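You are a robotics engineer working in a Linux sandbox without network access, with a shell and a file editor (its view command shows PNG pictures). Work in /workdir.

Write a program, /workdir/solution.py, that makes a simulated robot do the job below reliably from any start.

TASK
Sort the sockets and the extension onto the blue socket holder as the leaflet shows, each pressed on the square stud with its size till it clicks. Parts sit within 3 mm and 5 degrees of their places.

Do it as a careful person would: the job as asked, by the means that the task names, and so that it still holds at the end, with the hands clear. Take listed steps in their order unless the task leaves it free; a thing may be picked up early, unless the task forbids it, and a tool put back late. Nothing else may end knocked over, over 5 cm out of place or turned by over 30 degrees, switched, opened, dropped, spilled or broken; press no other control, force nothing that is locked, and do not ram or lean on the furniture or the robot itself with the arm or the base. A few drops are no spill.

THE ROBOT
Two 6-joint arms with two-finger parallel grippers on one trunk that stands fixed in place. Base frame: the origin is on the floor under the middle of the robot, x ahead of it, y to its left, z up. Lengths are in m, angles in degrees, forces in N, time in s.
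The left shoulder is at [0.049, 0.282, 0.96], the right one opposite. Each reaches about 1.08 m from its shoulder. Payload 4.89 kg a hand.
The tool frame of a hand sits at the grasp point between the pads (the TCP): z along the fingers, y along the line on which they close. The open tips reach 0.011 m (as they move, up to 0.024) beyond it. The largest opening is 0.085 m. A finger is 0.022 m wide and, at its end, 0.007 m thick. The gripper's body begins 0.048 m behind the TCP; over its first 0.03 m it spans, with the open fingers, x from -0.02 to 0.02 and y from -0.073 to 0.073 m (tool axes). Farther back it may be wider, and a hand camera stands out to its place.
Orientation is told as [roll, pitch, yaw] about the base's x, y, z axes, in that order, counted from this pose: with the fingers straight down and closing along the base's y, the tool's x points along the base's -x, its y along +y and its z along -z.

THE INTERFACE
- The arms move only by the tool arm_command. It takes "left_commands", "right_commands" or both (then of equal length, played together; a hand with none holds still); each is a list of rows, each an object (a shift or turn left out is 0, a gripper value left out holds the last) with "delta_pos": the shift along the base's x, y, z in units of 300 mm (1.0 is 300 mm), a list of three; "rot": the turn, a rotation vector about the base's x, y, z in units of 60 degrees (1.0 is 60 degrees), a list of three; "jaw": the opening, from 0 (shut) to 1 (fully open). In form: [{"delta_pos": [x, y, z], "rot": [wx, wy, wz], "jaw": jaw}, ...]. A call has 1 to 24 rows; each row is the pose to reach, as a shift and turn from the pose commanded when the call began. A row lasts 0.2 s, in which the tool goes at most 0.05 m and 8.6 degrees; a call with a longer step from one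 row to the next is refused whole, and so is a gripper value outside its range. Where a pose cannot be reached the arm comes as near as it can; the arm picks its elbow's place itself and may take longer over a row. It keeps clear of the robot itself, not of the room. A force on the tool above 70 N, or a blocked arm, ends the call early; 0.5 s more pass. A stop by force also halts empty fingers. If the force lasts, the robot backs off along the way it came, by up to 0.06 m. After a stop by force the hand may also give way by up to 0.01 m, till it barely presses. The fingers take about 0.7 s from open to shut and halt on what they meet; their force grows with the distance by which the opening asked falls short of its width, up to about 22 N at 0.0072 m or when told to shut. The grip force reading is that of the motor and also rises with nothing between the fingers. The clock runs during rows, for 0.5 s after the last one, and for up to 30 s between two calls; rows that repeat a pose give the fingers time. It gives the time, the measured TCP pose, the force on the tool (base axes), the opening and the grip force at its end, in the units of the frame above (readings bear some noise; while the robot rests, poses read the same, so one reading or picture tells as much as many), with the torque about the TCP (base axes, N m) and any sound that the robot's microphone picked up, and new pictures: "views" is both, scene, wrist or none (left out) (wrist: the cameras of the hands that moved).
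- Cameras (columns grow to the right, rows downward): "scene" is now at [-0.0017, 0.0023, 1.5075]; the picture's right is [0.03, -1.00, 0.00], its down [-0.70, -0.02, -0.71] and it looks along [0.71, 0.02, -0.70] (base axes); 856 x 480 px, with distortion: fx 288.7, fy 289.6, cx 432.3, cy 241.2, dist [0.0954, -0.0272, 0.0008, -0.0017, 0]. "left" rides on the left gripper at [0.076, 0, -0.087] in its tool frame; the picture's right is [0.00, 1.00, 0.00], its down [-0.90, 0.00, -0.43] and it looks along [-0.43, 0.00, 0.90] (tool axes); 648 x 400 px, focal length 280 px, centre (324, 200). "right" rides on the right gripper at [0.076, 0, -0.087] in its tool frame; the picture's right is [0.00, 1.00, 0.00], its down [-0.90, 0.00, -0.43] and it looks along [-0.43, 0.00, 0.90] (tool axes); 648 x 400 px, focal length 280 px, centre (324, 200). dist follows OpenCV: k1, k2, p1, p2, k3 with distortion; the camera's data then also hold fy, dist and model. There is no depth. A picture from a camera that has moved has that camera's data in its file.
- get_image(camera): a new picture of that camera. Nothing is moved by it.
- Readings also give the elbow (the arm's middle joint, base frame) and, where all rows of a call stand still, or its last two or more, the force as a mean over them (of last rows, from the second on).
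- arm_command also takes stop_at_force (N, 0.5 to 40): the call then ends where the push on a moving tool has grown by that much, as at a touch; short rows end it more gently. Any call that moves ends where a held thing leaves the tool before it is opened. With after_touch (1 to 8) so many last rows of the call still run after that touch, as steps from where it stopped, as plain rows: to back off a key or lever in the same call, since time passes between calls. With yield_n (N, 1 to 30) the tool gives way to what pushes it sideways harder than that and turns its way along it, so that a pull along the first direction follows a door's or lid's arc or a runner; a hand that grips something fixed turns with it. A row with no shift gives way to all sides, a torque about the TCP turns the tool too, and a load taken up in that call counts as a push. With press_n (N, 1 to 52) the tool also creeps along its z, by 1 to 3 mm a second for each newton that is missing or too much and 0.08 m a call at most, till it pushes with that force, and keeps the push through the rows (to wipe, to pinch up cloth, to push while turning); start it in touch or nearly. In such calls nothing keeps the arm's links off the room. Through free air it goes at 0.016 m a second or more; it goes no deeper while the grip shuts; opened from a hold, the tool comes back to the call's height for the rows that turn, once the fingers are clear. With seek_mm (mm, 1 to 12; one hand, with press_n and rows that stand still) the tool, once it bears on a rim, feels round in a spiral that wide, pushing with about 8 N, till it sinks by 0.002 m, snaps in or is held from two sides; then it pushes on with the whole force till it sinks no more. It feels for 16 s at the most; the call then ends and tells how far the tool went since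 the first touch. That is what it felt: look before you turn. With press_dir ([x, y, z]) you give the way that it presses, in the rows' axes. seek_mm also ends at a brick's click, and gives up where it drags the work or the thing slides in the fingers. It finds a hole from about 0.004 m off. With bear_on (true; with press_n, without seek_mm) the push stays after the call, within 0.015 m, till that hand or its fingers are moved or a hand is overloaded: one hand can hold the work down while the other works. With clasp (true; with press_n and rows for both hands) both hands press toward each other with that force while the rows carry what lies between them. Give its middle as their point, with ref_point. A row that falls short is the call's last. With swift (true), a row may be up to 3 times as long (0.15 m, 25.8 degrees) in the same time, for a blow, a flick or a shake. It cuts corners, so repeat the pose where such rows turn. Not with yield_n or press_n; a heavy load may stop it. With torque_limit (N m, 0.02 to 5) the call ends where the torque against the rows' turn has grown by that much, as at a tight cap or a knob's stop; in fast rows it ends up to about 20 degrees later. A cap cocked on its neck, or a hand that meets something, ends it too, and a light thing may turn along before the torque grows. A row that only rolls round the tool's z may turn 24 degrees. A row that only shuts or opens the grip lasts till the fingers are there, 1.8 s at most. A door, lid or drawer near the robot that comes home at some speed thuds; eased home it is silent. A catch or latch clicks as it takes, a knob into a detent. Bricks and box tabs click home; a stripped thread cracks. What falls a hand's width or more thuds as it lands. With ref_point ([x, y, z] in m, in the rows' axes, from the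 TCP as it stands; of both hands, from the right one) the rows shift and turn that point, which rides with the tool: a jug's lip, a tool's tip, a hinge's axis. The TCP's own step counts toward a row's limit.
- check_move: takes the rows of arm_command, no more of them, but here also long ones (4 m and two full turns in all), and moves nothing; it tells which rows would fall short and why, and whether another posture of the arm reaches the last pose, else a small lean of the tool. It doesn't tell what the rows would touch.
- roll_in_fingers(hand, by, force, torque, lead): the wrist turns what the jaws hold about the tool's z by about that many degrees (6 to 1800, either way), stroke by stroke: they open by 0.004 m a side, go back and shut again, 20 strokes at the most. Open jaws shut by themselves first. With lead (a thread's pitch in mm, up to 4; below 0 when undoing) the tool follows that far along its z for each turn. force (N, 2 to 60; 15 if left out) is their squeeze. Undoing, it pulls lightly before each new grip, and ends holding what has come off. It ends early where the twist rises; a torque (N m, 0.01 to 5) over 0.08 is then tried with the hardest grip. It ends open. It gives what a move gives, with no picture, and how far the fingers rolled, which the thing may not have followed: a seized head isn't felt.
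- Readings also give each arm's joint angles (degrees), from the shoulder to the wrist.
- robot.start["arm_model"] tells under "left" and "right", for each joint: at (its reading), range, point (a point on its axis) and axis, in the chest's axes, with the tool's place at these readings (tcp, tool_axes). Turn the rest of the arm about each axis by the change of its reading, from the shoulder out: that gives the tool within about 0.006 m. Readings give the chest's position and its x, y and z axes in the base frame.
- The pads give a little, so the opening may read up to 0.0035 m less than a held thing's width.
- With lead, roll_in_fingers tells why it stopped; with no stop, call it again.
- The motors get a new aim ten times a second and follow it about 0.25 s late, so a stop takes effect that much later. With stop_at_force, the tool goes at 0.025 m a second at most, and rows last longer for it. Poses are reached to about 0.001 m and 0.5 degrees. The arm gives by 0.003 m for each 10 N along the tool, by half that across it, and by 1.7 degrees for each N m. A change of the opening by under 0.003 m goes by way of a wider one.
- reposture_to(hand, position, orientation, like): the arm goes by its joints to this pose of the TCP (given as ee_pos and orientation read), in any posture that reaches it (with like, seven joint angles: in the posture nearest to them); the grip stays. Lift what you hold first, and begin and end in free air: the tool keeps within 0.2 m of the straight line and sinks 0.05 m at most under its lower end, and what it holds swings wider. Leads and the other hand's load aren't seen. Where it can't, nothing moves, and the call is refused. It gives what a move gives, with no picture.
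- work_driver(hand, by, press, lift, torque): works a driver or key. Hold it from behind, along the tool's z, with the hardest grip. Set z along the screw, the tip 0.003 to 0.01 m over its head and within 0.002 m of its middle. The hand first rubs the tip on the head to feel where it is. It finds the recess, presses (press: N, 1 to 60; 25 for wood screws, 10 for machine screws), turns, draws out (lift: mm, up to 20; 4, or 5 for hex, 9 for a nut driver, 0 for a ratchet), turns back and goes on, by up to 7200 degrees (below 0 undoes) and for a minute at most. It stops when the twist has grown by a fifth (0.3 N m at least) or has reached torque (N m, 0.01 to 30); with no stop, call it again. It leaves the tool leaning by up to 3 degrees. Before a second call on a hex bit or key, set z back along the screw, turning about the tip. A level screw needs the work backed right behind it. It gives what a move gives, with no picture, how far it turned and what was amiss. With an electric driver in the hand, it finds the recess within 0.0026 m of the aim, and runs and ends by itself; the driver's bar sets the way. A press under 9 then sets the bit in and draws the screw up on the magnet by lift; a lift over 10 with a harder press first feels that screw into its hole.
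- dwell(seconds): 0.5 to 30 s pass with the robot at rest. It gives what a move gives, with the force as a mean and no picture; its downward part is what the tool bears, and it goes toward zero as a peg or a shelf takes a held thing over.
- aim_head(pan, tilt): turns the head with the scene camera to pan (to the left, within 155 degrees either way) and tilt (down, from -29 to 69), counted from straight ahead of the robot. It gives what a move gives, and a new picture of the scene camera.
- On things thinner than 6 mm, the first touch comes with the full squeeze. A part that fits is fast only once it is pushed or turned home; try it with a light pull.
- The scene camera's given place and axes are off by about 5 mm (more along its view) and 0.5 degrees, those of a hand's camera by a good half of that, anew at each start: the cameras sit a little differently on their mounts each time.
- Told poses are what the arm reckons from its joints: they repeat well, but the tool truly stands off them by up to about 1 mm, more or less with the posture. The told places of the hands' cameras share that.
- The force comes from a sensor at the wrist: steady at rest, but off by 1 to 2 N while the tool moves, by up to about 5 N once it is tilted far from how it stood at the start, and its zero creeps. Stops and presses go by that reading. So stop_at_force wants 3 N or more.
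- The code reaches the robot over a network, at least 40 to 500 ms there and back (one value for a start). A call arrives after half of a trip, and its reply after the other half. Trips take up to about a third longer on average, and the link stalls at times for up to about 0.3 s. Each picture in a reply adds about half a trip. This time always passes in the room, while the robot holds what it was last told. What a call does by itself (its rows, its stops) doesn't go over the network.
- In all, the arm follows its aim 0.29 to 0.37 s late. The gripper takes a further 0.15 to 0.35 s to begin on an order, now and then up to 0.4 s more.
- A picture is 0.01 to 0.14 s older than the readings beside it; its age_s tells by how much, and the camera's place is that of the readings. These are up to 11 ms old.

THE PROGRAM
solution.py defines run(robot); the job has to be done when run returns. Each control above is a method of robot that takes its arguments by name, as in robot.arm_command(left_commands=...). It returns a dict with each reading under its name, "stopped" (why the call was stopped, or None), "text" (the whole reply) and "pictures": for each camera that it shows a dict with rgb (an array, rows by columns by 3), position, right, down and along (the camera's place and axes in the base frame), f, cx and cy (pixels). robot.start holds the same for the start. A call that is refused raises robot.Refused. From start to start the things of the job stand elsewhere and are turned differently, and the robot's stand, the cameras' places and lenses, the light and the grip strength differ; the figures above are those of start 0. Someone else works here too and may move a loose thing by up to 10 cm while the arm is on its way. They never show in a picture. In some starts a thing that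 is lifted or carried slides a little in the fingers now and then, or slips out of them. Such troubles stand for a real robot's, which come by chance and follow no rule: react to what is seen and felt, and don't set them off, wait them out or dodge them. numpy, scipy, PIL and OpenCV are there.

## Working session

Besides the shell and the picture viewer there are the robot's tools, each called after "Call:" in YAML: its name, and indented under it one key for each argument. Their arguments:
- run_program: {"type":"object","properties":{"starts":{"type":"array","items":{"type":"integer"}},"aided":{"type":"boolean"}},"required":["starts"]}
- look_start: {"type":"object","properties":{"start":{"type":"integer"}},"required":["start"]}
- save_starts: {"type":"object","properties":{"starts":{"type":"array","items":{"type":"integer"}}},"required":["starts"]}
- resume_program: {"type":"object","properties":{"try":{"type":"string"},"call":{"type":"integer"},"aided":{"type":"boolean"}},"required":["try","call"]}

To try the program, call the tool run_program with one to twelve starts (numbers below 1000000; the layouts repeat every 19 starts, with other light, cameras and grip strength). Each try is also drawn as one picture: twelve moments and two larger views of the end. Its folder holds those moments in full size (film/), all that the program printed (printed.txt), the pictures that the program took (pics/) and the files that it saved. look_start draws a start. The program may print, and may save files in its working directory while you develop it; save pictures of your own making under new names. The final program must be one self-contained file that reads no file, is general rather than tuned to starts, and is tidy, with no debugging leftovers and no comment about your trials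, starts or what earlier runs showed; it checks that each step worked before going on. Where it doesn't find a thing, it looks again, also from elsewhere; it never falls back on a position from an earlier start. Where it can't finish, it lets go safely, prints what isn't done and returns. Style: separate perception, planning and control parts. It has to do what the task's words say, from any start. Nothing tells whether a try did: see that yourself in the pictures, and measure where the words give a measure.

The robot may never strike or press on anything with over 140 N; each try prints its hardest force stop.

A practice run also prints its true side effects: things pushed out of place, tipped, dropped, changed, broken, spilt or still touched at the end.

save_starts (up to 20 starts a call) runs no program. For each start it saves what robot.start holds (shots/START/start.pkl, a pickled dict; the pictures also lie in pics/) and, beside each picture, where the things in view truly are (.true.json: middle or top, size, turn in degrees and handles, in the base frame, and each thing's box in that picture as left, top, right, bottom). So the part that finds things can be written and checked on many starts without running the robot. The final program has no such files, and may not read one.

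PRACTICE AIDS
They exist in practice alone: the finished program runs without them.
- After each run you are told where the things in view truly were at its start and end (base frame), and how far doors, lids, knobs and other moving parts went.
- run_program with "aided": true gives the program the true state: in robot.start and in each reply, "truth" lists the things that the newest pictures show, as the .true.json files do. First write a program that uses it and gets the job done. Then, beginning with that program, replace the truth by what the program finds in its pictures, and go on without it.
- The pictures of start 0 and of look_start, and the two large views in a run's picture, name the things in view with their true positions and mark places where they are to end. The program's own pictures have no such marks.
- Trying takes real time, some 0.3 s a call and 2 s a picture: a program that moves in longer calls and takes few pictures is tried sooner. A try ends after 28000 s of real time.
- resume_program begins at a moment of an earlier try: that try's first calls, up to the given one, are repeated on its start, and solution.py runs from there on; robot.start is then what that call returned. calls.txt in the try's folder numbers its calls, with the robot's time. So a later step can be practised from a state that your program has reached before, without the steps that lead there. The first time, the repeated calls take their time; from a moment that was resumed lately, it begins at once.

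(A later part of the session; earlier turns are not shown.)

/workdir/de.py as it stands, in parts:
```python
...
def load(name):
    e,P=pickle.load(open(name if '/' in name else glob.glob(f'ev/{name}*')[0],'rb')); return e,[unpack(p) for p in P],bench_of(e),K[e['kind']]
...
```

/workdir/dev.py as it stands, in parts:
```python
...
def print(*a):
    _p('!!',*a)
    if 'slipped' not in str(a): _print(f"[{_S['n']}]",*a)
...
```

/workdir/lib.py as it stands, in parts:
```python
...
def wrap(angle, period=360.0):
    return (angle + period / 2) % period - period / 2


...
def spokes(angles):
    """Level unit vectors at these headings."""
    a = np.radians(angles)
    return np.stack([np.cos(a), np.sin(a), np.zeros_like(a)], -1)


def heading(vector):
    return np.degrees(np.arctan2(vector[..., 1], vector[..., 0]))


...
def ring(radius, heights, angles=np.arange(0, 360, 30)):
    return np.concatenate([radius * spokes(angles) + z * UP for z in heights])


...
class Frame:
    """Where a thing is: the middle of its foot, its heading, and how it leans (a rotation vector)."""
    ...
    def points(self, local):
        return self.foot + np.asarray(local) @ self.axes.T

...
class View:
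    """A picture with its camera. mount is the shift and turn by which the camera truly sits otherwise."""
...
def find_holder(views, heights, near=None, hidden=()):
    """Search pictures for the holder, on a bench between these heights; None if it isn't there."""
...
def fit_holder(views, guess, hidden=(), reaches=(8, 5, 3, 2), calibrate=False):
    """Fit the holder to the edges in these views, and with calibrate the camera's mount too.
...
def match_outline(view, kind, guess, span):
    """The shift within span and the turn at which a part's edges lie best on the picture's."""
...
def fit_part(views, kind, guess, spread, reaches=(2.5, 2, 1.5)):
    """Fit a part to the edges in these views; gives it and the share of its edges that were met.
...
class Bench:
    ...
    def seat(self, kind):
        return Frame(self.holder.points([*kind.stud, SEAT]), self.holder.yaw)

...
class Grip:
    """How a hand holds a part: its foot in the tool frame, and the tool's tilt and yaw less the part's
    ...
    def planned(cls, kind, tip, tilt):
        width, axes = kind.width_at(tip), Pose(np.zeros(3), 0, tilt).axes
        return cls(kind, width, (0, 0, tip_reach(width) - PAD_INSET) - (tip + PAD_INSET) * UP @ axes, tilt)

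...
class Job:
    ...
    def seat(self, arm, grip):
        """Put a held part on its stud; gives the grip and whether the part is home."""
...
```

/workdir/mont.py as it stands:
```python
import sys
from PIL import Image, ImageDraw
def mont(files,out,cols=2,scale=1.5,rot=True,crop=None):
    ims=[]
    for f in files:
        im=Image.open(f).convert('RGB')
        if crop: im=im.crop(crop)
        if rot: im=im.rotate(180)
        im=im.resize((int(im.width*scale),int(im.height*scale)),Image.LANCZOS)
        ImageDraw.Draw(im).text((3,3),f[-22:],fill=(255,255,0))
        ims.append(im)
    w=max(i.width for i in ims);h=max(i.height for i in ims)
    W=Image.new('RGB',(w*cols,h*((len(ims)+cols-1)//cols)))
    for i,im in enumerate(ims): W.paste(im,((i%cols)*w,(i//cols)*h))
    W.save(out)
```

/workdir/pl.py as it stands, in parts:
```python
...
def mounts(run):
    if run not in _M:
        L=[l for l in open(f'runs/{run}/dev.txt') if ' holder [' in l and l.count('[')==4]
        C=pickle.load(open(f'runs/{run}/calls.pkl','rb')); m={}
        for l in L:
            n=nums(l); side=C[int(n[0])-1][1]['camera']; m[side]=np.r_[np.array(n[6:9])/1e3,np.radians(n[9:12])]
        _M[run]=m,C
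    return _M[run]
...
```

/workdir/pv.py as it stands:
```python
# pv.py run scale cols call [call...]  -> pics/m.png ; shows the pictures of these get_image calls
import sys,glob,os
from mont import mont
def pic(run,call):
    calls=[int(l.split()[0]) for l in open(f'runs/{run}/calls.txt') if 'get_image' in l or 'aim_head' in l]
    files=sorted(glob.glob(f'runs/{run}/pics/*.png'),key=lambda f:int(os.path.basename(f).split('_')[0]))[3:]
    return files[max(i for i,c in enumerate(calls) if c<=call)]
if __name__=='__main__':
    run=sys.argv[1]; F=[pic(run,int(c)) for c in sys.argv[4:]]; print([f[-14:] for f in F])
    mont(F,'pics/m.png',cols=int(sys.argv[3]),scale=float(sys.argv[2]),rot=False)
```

```bash
cd /workdir && sed -n 236,266p runs/025_start107/calls.txt | tr '\n' ';'; echo; cat > t54.py <<'EOF'
import sys,json,numpy as np,lib
from PIL import Image
from pv import pic
run=sys.argv[1]; k=[k for k in lib.LEAFLET_ORDER if k.name==sys.argv[2]][0]; near=np.array([float(sys.argv[3]),float(sys.argv[4]),0.74]); lo,hi=int(sys.argv[5]),int(sys.argv[6])
def V(call,mounts=None,w=0.085):
    f=pic(run,call); j=json.load(open(f[:-4]+'.json')); j['rgb']=np.array(Image.open(f).convert('RGB'))
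    side='left' if 'left' in f else 'right'
    return lib.View(j,mounts[side] if mounts else np.zeros(6),w),side
calls=[int(l.split()[0]) for l in open(f'runs/{run}/calls.txt') if 'get_image' in l]
M={};H={}
for side in ('left','right'):
    cs=[c for c in calls if side in pic(run,c)][:4]; views=[V(c)[0] for c in cs]
    g=lib.find_holder(views,np.array([0.725,0.755]),near)
    share,H[side],M[side]=lib.fit_holder(views,g,reaches=(10,8,5,3,2,2),calibrate=True)
np.set_printoptions(precision=1,suppress=True)
for c in [c for c in calls if lo<=c<=hi]:
    v,side=V(c,M,0.022); ax=v.told_axes.T@lib.CAMERA_AXES_IN_TOOL; at=v.told_position-ax@lib.CAMERA_IN_TOOL
    yaw=lib.heading(ax[:,1])-90; tilt=np.degrees(np.arctan2(ax[:,2]@lib.spokes(yaw),-ax[2,2]))
    best=(None,0)
    for tip in k.tips:
        g=lib.Grip.planned(k,tip,tilt); e=lib.Frame(at+ax@g.foot,0)
        q,sh=lib.fit_part([v],k,lib.match_outline(v,k,e,0.004),(0.003,0.003,0.004,10,4,4))
        if sh>best[1]: best=(q,sh)
    q,sh=best
    s2,h2,_=lib.fit_holder([v],H[side],[q.points(lib.ring(0.014,(0,k.height)))],(4,3,2))
    print(c,side,'tcp',at*1e3,'yaw %.1f tilt %.1f'%(lib.wrap(yaw),tilt),'foot',(q.foot-at)@ax*1e3,'lean',q.lean[:2],'twist %.1f'%lib.wrap(yaw-q.yaw,60),'vs holder %.1f'%lib.wrap(q.yaw-h2.yaw,30),'%.2f'%sh,'holder %.2f %.2f'%(h2.yaw,s2))
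EOF
python t54.py 025_start107 "socket 13" 0.613 0.104 236 263
```

```text
236 513.0 s arm_command;237 513.1 s get_image;238 515.2 s arm_command;239 517.2 s arm_command;240 517.4 s get_image;241 519.3 s arm_command;242 521.1 s arm_command;243 523.3 s arm_command;244 526.2 s arm_command;245 526.4 s get_image;246 528.5 s arm_command;247 530.5 s arm_command;248 530.7 s get_image;249 532.6 s arm_command;250 534.4 s arm_command;251 536.6 s arm_command;252 540.3 s arm_command;253 540.5 s get_image;254 542.9 s arm_command;255 544.9 s arm_command;256 545.1 s get_image;257 547.1 s arm_command;258 548.9 s arm_command;259 551.9 s arm_command;260 555.2 s arm_command;261 557.3 s arm_command;262 559.7 s arm_command;263 559.9 s get_image;264 563.2 s arm_command;265 563.4 s get_image;266 565.6 s arm_command;
237 left tcp [612.7 154.5 881.5] yaw 6.3 tilt -0.8 foot [ 0.1  0.2 31.6] lean [0.1 0.5] twist 3.4 vs holder 0.4 0.92 holder -117.47 0.86
240 left tcp [613.5 154.5 807.4] yaw 6.3 tilt -0.4 foot [-0.   0.1 31.6] lean [-0.1  0. ] twist 3.4 vs holder 0.3 0.99 holder -117.44 0.93
245 left tcp [612.6 155.7 832.5] yaw -23.7 tilt -0.9 foot [ 0.   0.1 31.5] lean [0.4 0.3] twist 3.7 vs holder 0.1 0.93 holder -117.48 0.91
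248 left tcp [612.9 154.3 806.9] yaw -23.6 tilt -0.9 foot [-0.1  0.1 31.6] lean [0.4 0.3] twist 3.6 vs holder 0.2 0.93 holder -117.44 0.89
253 left tcp [613.2 154.4 832.9] yaw 36.5 tilt -0.8 foot [-0.1  0.1 31.6] lean [0.1 0.6] twist 3.6 vs holder 0.3 0.93 holder -117.47 0.88
256 left tcp [612.9 155.  806.7] yaw 36.5 tilt -0.8 foot [-0.1  0.1 31.7] lean [0.  0.5] twist 3.6 vs holder 0.3 0.90 holder -117.43 0.91
263 left tcp [613.1 155.3 924.4] yaw 36.6 tilt -0.6 foot [ 1.1 -5.  48.3] lean [0.7 0. ] twist -29.1 vs holder 3.2 0.33 holder -117.45 0.76
```

```bash
cd /workdir && cp solution.py final_solution.py && sha256sum solution.py && cat > solution.py <<'EOF'
import numpy as np
def run(robot):
    def show(tag, r):
        print(tag, r["left_orientation"], r["left_ft_torque"], r["left_gripper_width"], r["stopped"], r.get("heard"))
    show("start", robot.start)
    for i in range(8):
        show("twist", robot.arm_command(left_commands=[{"rot": [0, 0, 0.75 / 60]}, {"rot": [0, 0, 1.5 / 60]}]))
        robot.get_image(camera="left")
    show("open", robot.arm_command(left_commands=[{"jaw": 0.33}] * 2))
    robot.arm_command(left_commands=[{"delta_pos": [0, 0, 0.08 * (i + 1)]} for i in range(5)], views="wrist")
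EOF
```

```text
d240d45d5a7708e2567a18ef6e596eceec729dd4779ea1738299567365ca5ef8  solution.py
```

Call:
resume_program:
  try: "025_start107"
  call: 260
  aided: false

```text
start 107: the program ran to its end; ended at 572 s after 18 calls; force stops 0; side effects: none; picture: runs/026_start107/film.png
truly, at the start (base frame, m): socket holder middle [0.613, 0.104, 0.753], turned -117.0 degrees; banded short socket middle [0.729, -0.211, 0.759], turned 82.0 degrees; banded short socket middle [0.788, 0.038, 0.759], turned -155.0 degrees; banded short socket middle [0.836, 0.007, 0.759], turned -68.0 degrees; banded short socket middle [0.515, 0.348, 0.759], turned -87.0 degrees; banded short socket middle [0.648, -0.246, 0.759], turned 34.0 degrees; banded short socket middle [0.679, 0.428, 0.759], turned 29.0 degrees; banded short socket middle [0.56, -0.23, 0.759], turned -56.0 degrees; banded deep socket middle [0.625, 0.368, 0.778], turned 82.0 degrees; banded deep socket middle [0.801, -0.26, 0.778], turned 99.0 degrees; banded deep socket middle [0.568, 0.346, 0.778], turned -122.0 degrees; banded deep socket middle [0.772, -0.13, 0.778], turned 130.0 degrees; banded short extension middle [0.822, 0.161, 0.777], turned -6.0 degrees; maxi fuse middle [0.616, -0.38, 0.765], turned -90.0 degrees; maxi fuse middle [0.662, -0.38, 0.765], turned -90.0 degrees; maxi fuse middle [0.708, -0.38, 0.765], turned -90.0 degrees
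truly, at the end (base frame, m): socket holder middle [0.614, 0.104, 0.753], turned -117.0 degrees; banded short socket middle [0.652, 0.233, 0.775], turned 64.0 degrees; banded short socket middle [0.632, 0.193, 0.775], turned 153.0 degrees; banded short socket middle [0.612, 0.154, 0.775], turned -23.0 degrees; banded short socket middle [0.515, 0.348, 0.759], turned -87.0 degrees; banded short socket middle [0.648, -0.246, 0.759], turned 34.0 degrees; banded short socket middle [0.679, 0.428, 0.759], turned 29.0 degrees; banded short socket middle [0.56, -0.23, 0.759], turned -56.0 degrees; banded deep socket middle [0.706, 0.196, 0.794], turned 63.0 degrees; banded deep socket middle [0.678, 0.14, 0.794], turned 152.0 degrees; banded deep socket middle [0.65, 0.085, 0.795], turned -117.0 degrees; banded deep socket middle [0.621, 0.03, 0.795], turned 153.0 degrees; banded short extension middle [0.592, -0.025, 0.794], turned -27.0 degrees; clear panel lid middle [0.562, -0.58, 0.77], turned -90.0 degrees; maxi fuse middle [0.616, -0.38, 0.765], turned -90.0 degrees; socket set leaflet middle [1.001, 0.145, 0.873], turned -83.0 degrees
start [0.1, 0.6, 36.7] [-0.07, 0.06, -0.07] 0.0228 None snap
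twist [0.1, 0.5, 37.7] [-0.06, 0.16, -0.16] 0.0228 None None
twist [0.0, 0.4, 39.0] [0.03, 0.06, -0.18] 0.0228 None None
twist [0.2, 0.6, 40.8] [0.07, 0.01, -0.16] 0.0228 None None
twist [0.1, 0.5, 42.2] [0.08, 0.02, -0.16] 0.0228 None None
twist [0.2, 0.3, 43.7] [-0.11, 0.1, -0.16] 0.0228 None None
twist [0.3, 0.7, 45.3] [-0.1, 0.14, -0.12] 0.0228 None None
twist [0.2, 0.4, 46.9] [-0.01, 0.07, -0.13] 0.0228 None None
twist [0.1, 0.3, 48.4] [0.01, -0.04, -0.1] 0.0228 None None
open [0.1, 0.3, 48.3] [-0.15, -0.16, 0.02] 0.0279 None None
```

```bash
cd /workdir && sed -i 's|0.75 / 60|-1.25 / 60|; s|1.5 / 60|-2.5 / 60|' solution.py && cat solution.py
```

```text
import numpy as np
def run(robot):
    def show(tag, r):
        print(tag, r["left_orientation"], r["left_ft_torque"], r["left_gripper_width"], r["stopped"], r.get("heard"))
    show("start", robot.start)
    for i in range(8):
        show("twist", robot.arm_command(left_commands=[{"rot": [0, 0, -1.25 / 60]}, {"rot": [0, 0, -2.5 / 60]}]))
        robot.get_image(camera="left")
    show("open", robot.arm_command(left_commands=[{"jaw": 0.33}] * 2))
    robot.arm_command(left_commands=[{"delta_pos": [0, 0, 0.08 * (i + 1)]} for i in range(5)], views="wrist")
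```

Call:
resume_program:
  try: "025_start107"
  call: 260
  aided: false

```text
start 107: the program ran to its end; ended at 572 s after 18 calls; force stops 0; side effects: none; picture: runs/027_start107/film.png
truly, at the start (base frame, m): socket holder middle [0.613, 0.104, 0.753], turned -117.0 degrees; banded short socket middle [0.729, -0.211, 0.759], turned 82.0 degrees; banded short socket middle [0.788, 0.038, 0.759], turned -155.0 degrees; banded short socket middle [0.836, 0.007, 0.759], turned -68.0 degrees; banded short socket middle [0.515, 0.348, 0.759], turned -87.0 degrees; banded short socket middle [0.648, -0.246, 0.759], turned 34.0 degrees; banded short socket middle [0.679, 0.428, 0.759], turned 29.0 degrees; banded short socket middle [0.56, -0.23, 0.759], turned -56.0 degrees; banded deep socket middle [0.625, 0.368, 0.778], turned 82.0 degrees; banded deep socket middle [0.801, -0.26, 0.778], turned 99.0 degrees; banded deep socket middle [0.568, 0.346, 0.778], turned -122.0 degrees; banded deep socket middle [0.772, -0.13, 0.778], turned 130.0 degrees; banded short extension middle [0.822, 0.161, 0.777], turned -6.0 degrees; maxi fuse middle [0.616, -0.38, 0.765], turned -90.0 degrees; maxi fuse middle [0.662, -0.38, 0.765], turned -90.0 degrees; maxi fuse middle [0.708, -0.38, 0.765], turned -90.0 degrees
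truly, at the end (base frame, m): socket holder middle [0.614, 0.104, 0.753], turned -117.0 degrees; banded short socket middle [0.652, 0.233, 0.775], turned 64.0 degrees; banded short socket middle [0.632, 0.194, 0.775], turned 153.0 degrees; banded short socket middle [0.612, 0.154, 0.775], turned -32.0 degrees; banded short socket middle [0.515, 0.348, 0.759], turned -87.0 degrees; banded short socket middle [0.648, -0.246, 0.759], turned 34.0 degrees; banded short socket middle [0.679, 0.428, 0.759], turned 29.0 degrees; banded short socket middle [0.56, -0.23, 0.759], turned -56.0 degrees; banded deep socket middle [0.706, 0.196, 0.794], turned 63.0 degrees; banded deep socket middle [0.678, 0.141, 0.794], turned 152.0 degrees; banded deep socket middle [0.649, 0.085, 0.795], turned -117.0 degrees; banded deep socket middle [0.621, 0.03, 0.795], turned 153.0 degrees; banded short extension middle [0.592, -0.025, 0.794], turned -27.0 degrees; clear panel lid middle [0.562, -0.58, 0.77], turned -90.0 degrees; maxi fuse middle [0.616, -0.38, 0.765], turned -90.0 degrees; socket set leaflet middle [1.001, 0.145, 0.873], turned -83.0 degrees
start [0.1, 0.6, 36.7] [-0.07, 0.06, -0.07] 0.0228 None snap
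twist [0.0, 0.5, 34.3] [-0.02, 0.13, 0.15] 0.0224 None None
twist [0.0, 0.7, 32.1] [-0.09, -0.02, 0.13] 0.0224 None None
twist [0.0, 0.6, 29.4] [-0.02, 0.13, 0.12] 0.0224 None None
twist [0.0, 0.7, 27.1] [-0.01, 0.05, 0.17] 0.0224 None None
twist [-0.2, 0.4, 24.7] [-0.07, 0.12, 0.21] 0.0224 None None
twist [-0.2, 0.4, 22.4] [-0.14, -0.01, 0.27] 0.0228 None None
twist [-0.2, 0.5, 19.9] [0.01, 0.02, 0.34] 0.0228 None None
twist [-0.2, 0.5, 17.3] [0.0, -0.07, 0.29] 0.0228 None None
open [-0.1, 0.5, 17.5] [-0.15, -0.1, 0.02] 0.0279 None None
```

```bash
cd /workdir && cp final_solution.py solution.py && sha256sum solution.py && cmp solution.py runs/025_start113/solution.py && echo same; ls runs/027_start107/pics | grep png | tr '\n' ' '; cat > t55.py <<'EOF'
import sys,json,glob,numpy as np,lib
from PIL import Image
from pv import pic
k=[k for k in lib.LEAFLET_ORDER if k.name=='socket 13'][0]
def F(f,m,w):
    j=json.load(open(f[:-4]+'.json')); j['rgb']=np.array(Image.open(f).convert('RGB')); return lib.View(j,m,w)
views=[F(pic('025_start107',c),np.zeros(6),0.085) for c in (5,7,9,11)]
g=lib.find_holder(views,np.array([0.725,0.755]),np.array([0.613,0.104,0.74]))
_,H,M=lib.fit_holder(views,g,reaches=(10,8,5,3,2,2),calibrate=True)
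for run in ('026_start107','027_start107'):
    for f in sorted(glob.glob(f'runs/{run}/pics/*left.png'))[-10:]:
        v=F(f,M,0.023); seat=lib.Frame(H.points([*k.stud,lib.SEAT]),H.yaw)
        s2,h,_=lib.fit_holder([v],H,[seat.points(lib.ring(0.014,(0,k.height)))],(4,3,2))
        q,sh=lib.fit_part([v],k,lib.match_outline(v,k,seat,0.004),(0.003,0.003,0.004,10,2,2))
        print(f[-30:],'holder %.2f (%.2f)'%(h.yaw,s2),'turn %.1f (%.2f)'%(lib.wrap(q.yaw-h.yaw,30),sh))
EOF
python t55.py
```

```text
d240d45d5a7708e2567a18ef6e596eceec729dd4779ea1738299567365ca5ef8  solution.py
same
301_left.png 303_left.png 305_left.png 307_left.png 309_left.png 311_left.png 313_left.png 315_left.png 317_left.png 026_start107/pics/301_left.png holder -117.46 (0.92) turn 4.1 (0.94)
026_start107/pics/303_left.png holder -117.46 (0.91) turn 4.8 (0.96)
026_start107/pics/305_left.png holder -117.45 (0.92) turn 4.1 (0.94)
026_start107/pics/307_left.png holder -117.45 (0.92) turn 4.5 (0.96)
026_start107/pics/309_left.png holder -117.46 (0.91) turn 5.0 (0.94)
026_start107/pics/311_left.png holder -117.46 (0.91) turn 4.8 (0.94)
026_start107/pics/313_left.png holder -117.45 (0.91) turn 4.7 (0.94)
026_start107/pics/315_left.png holder -117.46 (0.89) turn 4.6 (0.92)
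026_start107/pics/317_left.png holder -117.47 (0.88) turn 4.3 (0.89)
027_start107/pics/301_left.png holder -117.45 (0.92) turn 3.4 (0.96)
027_start107/pics/303_left.png holder -117.46 (0.94) turn 2.6 (0.97)
027_start107/pics/305_left.png holder -117.46 (0.93) turn 0.3 (0.94)
027_start107/pics/307_left.png holder -117.47 (0.95) turn -2.2 (0.96)
027_start107/pics/309_left.png holder -117.47 (0.95) turn -4.3 (0.96)
027_start107/pics/311_left.png holder -117.47 (0.97) turn -4.1 (0.94)
027_start107/pics/313_left.png holder -117.48 (0.97) turn -4.7 (0.94)
027_start107/pics/315_left.png holder -117.46 (0.97) turn -4.9 (0.93)
027_start107/pics/317_left.png holder -117.47 (0.87) turn -4.6 (0.96)
```

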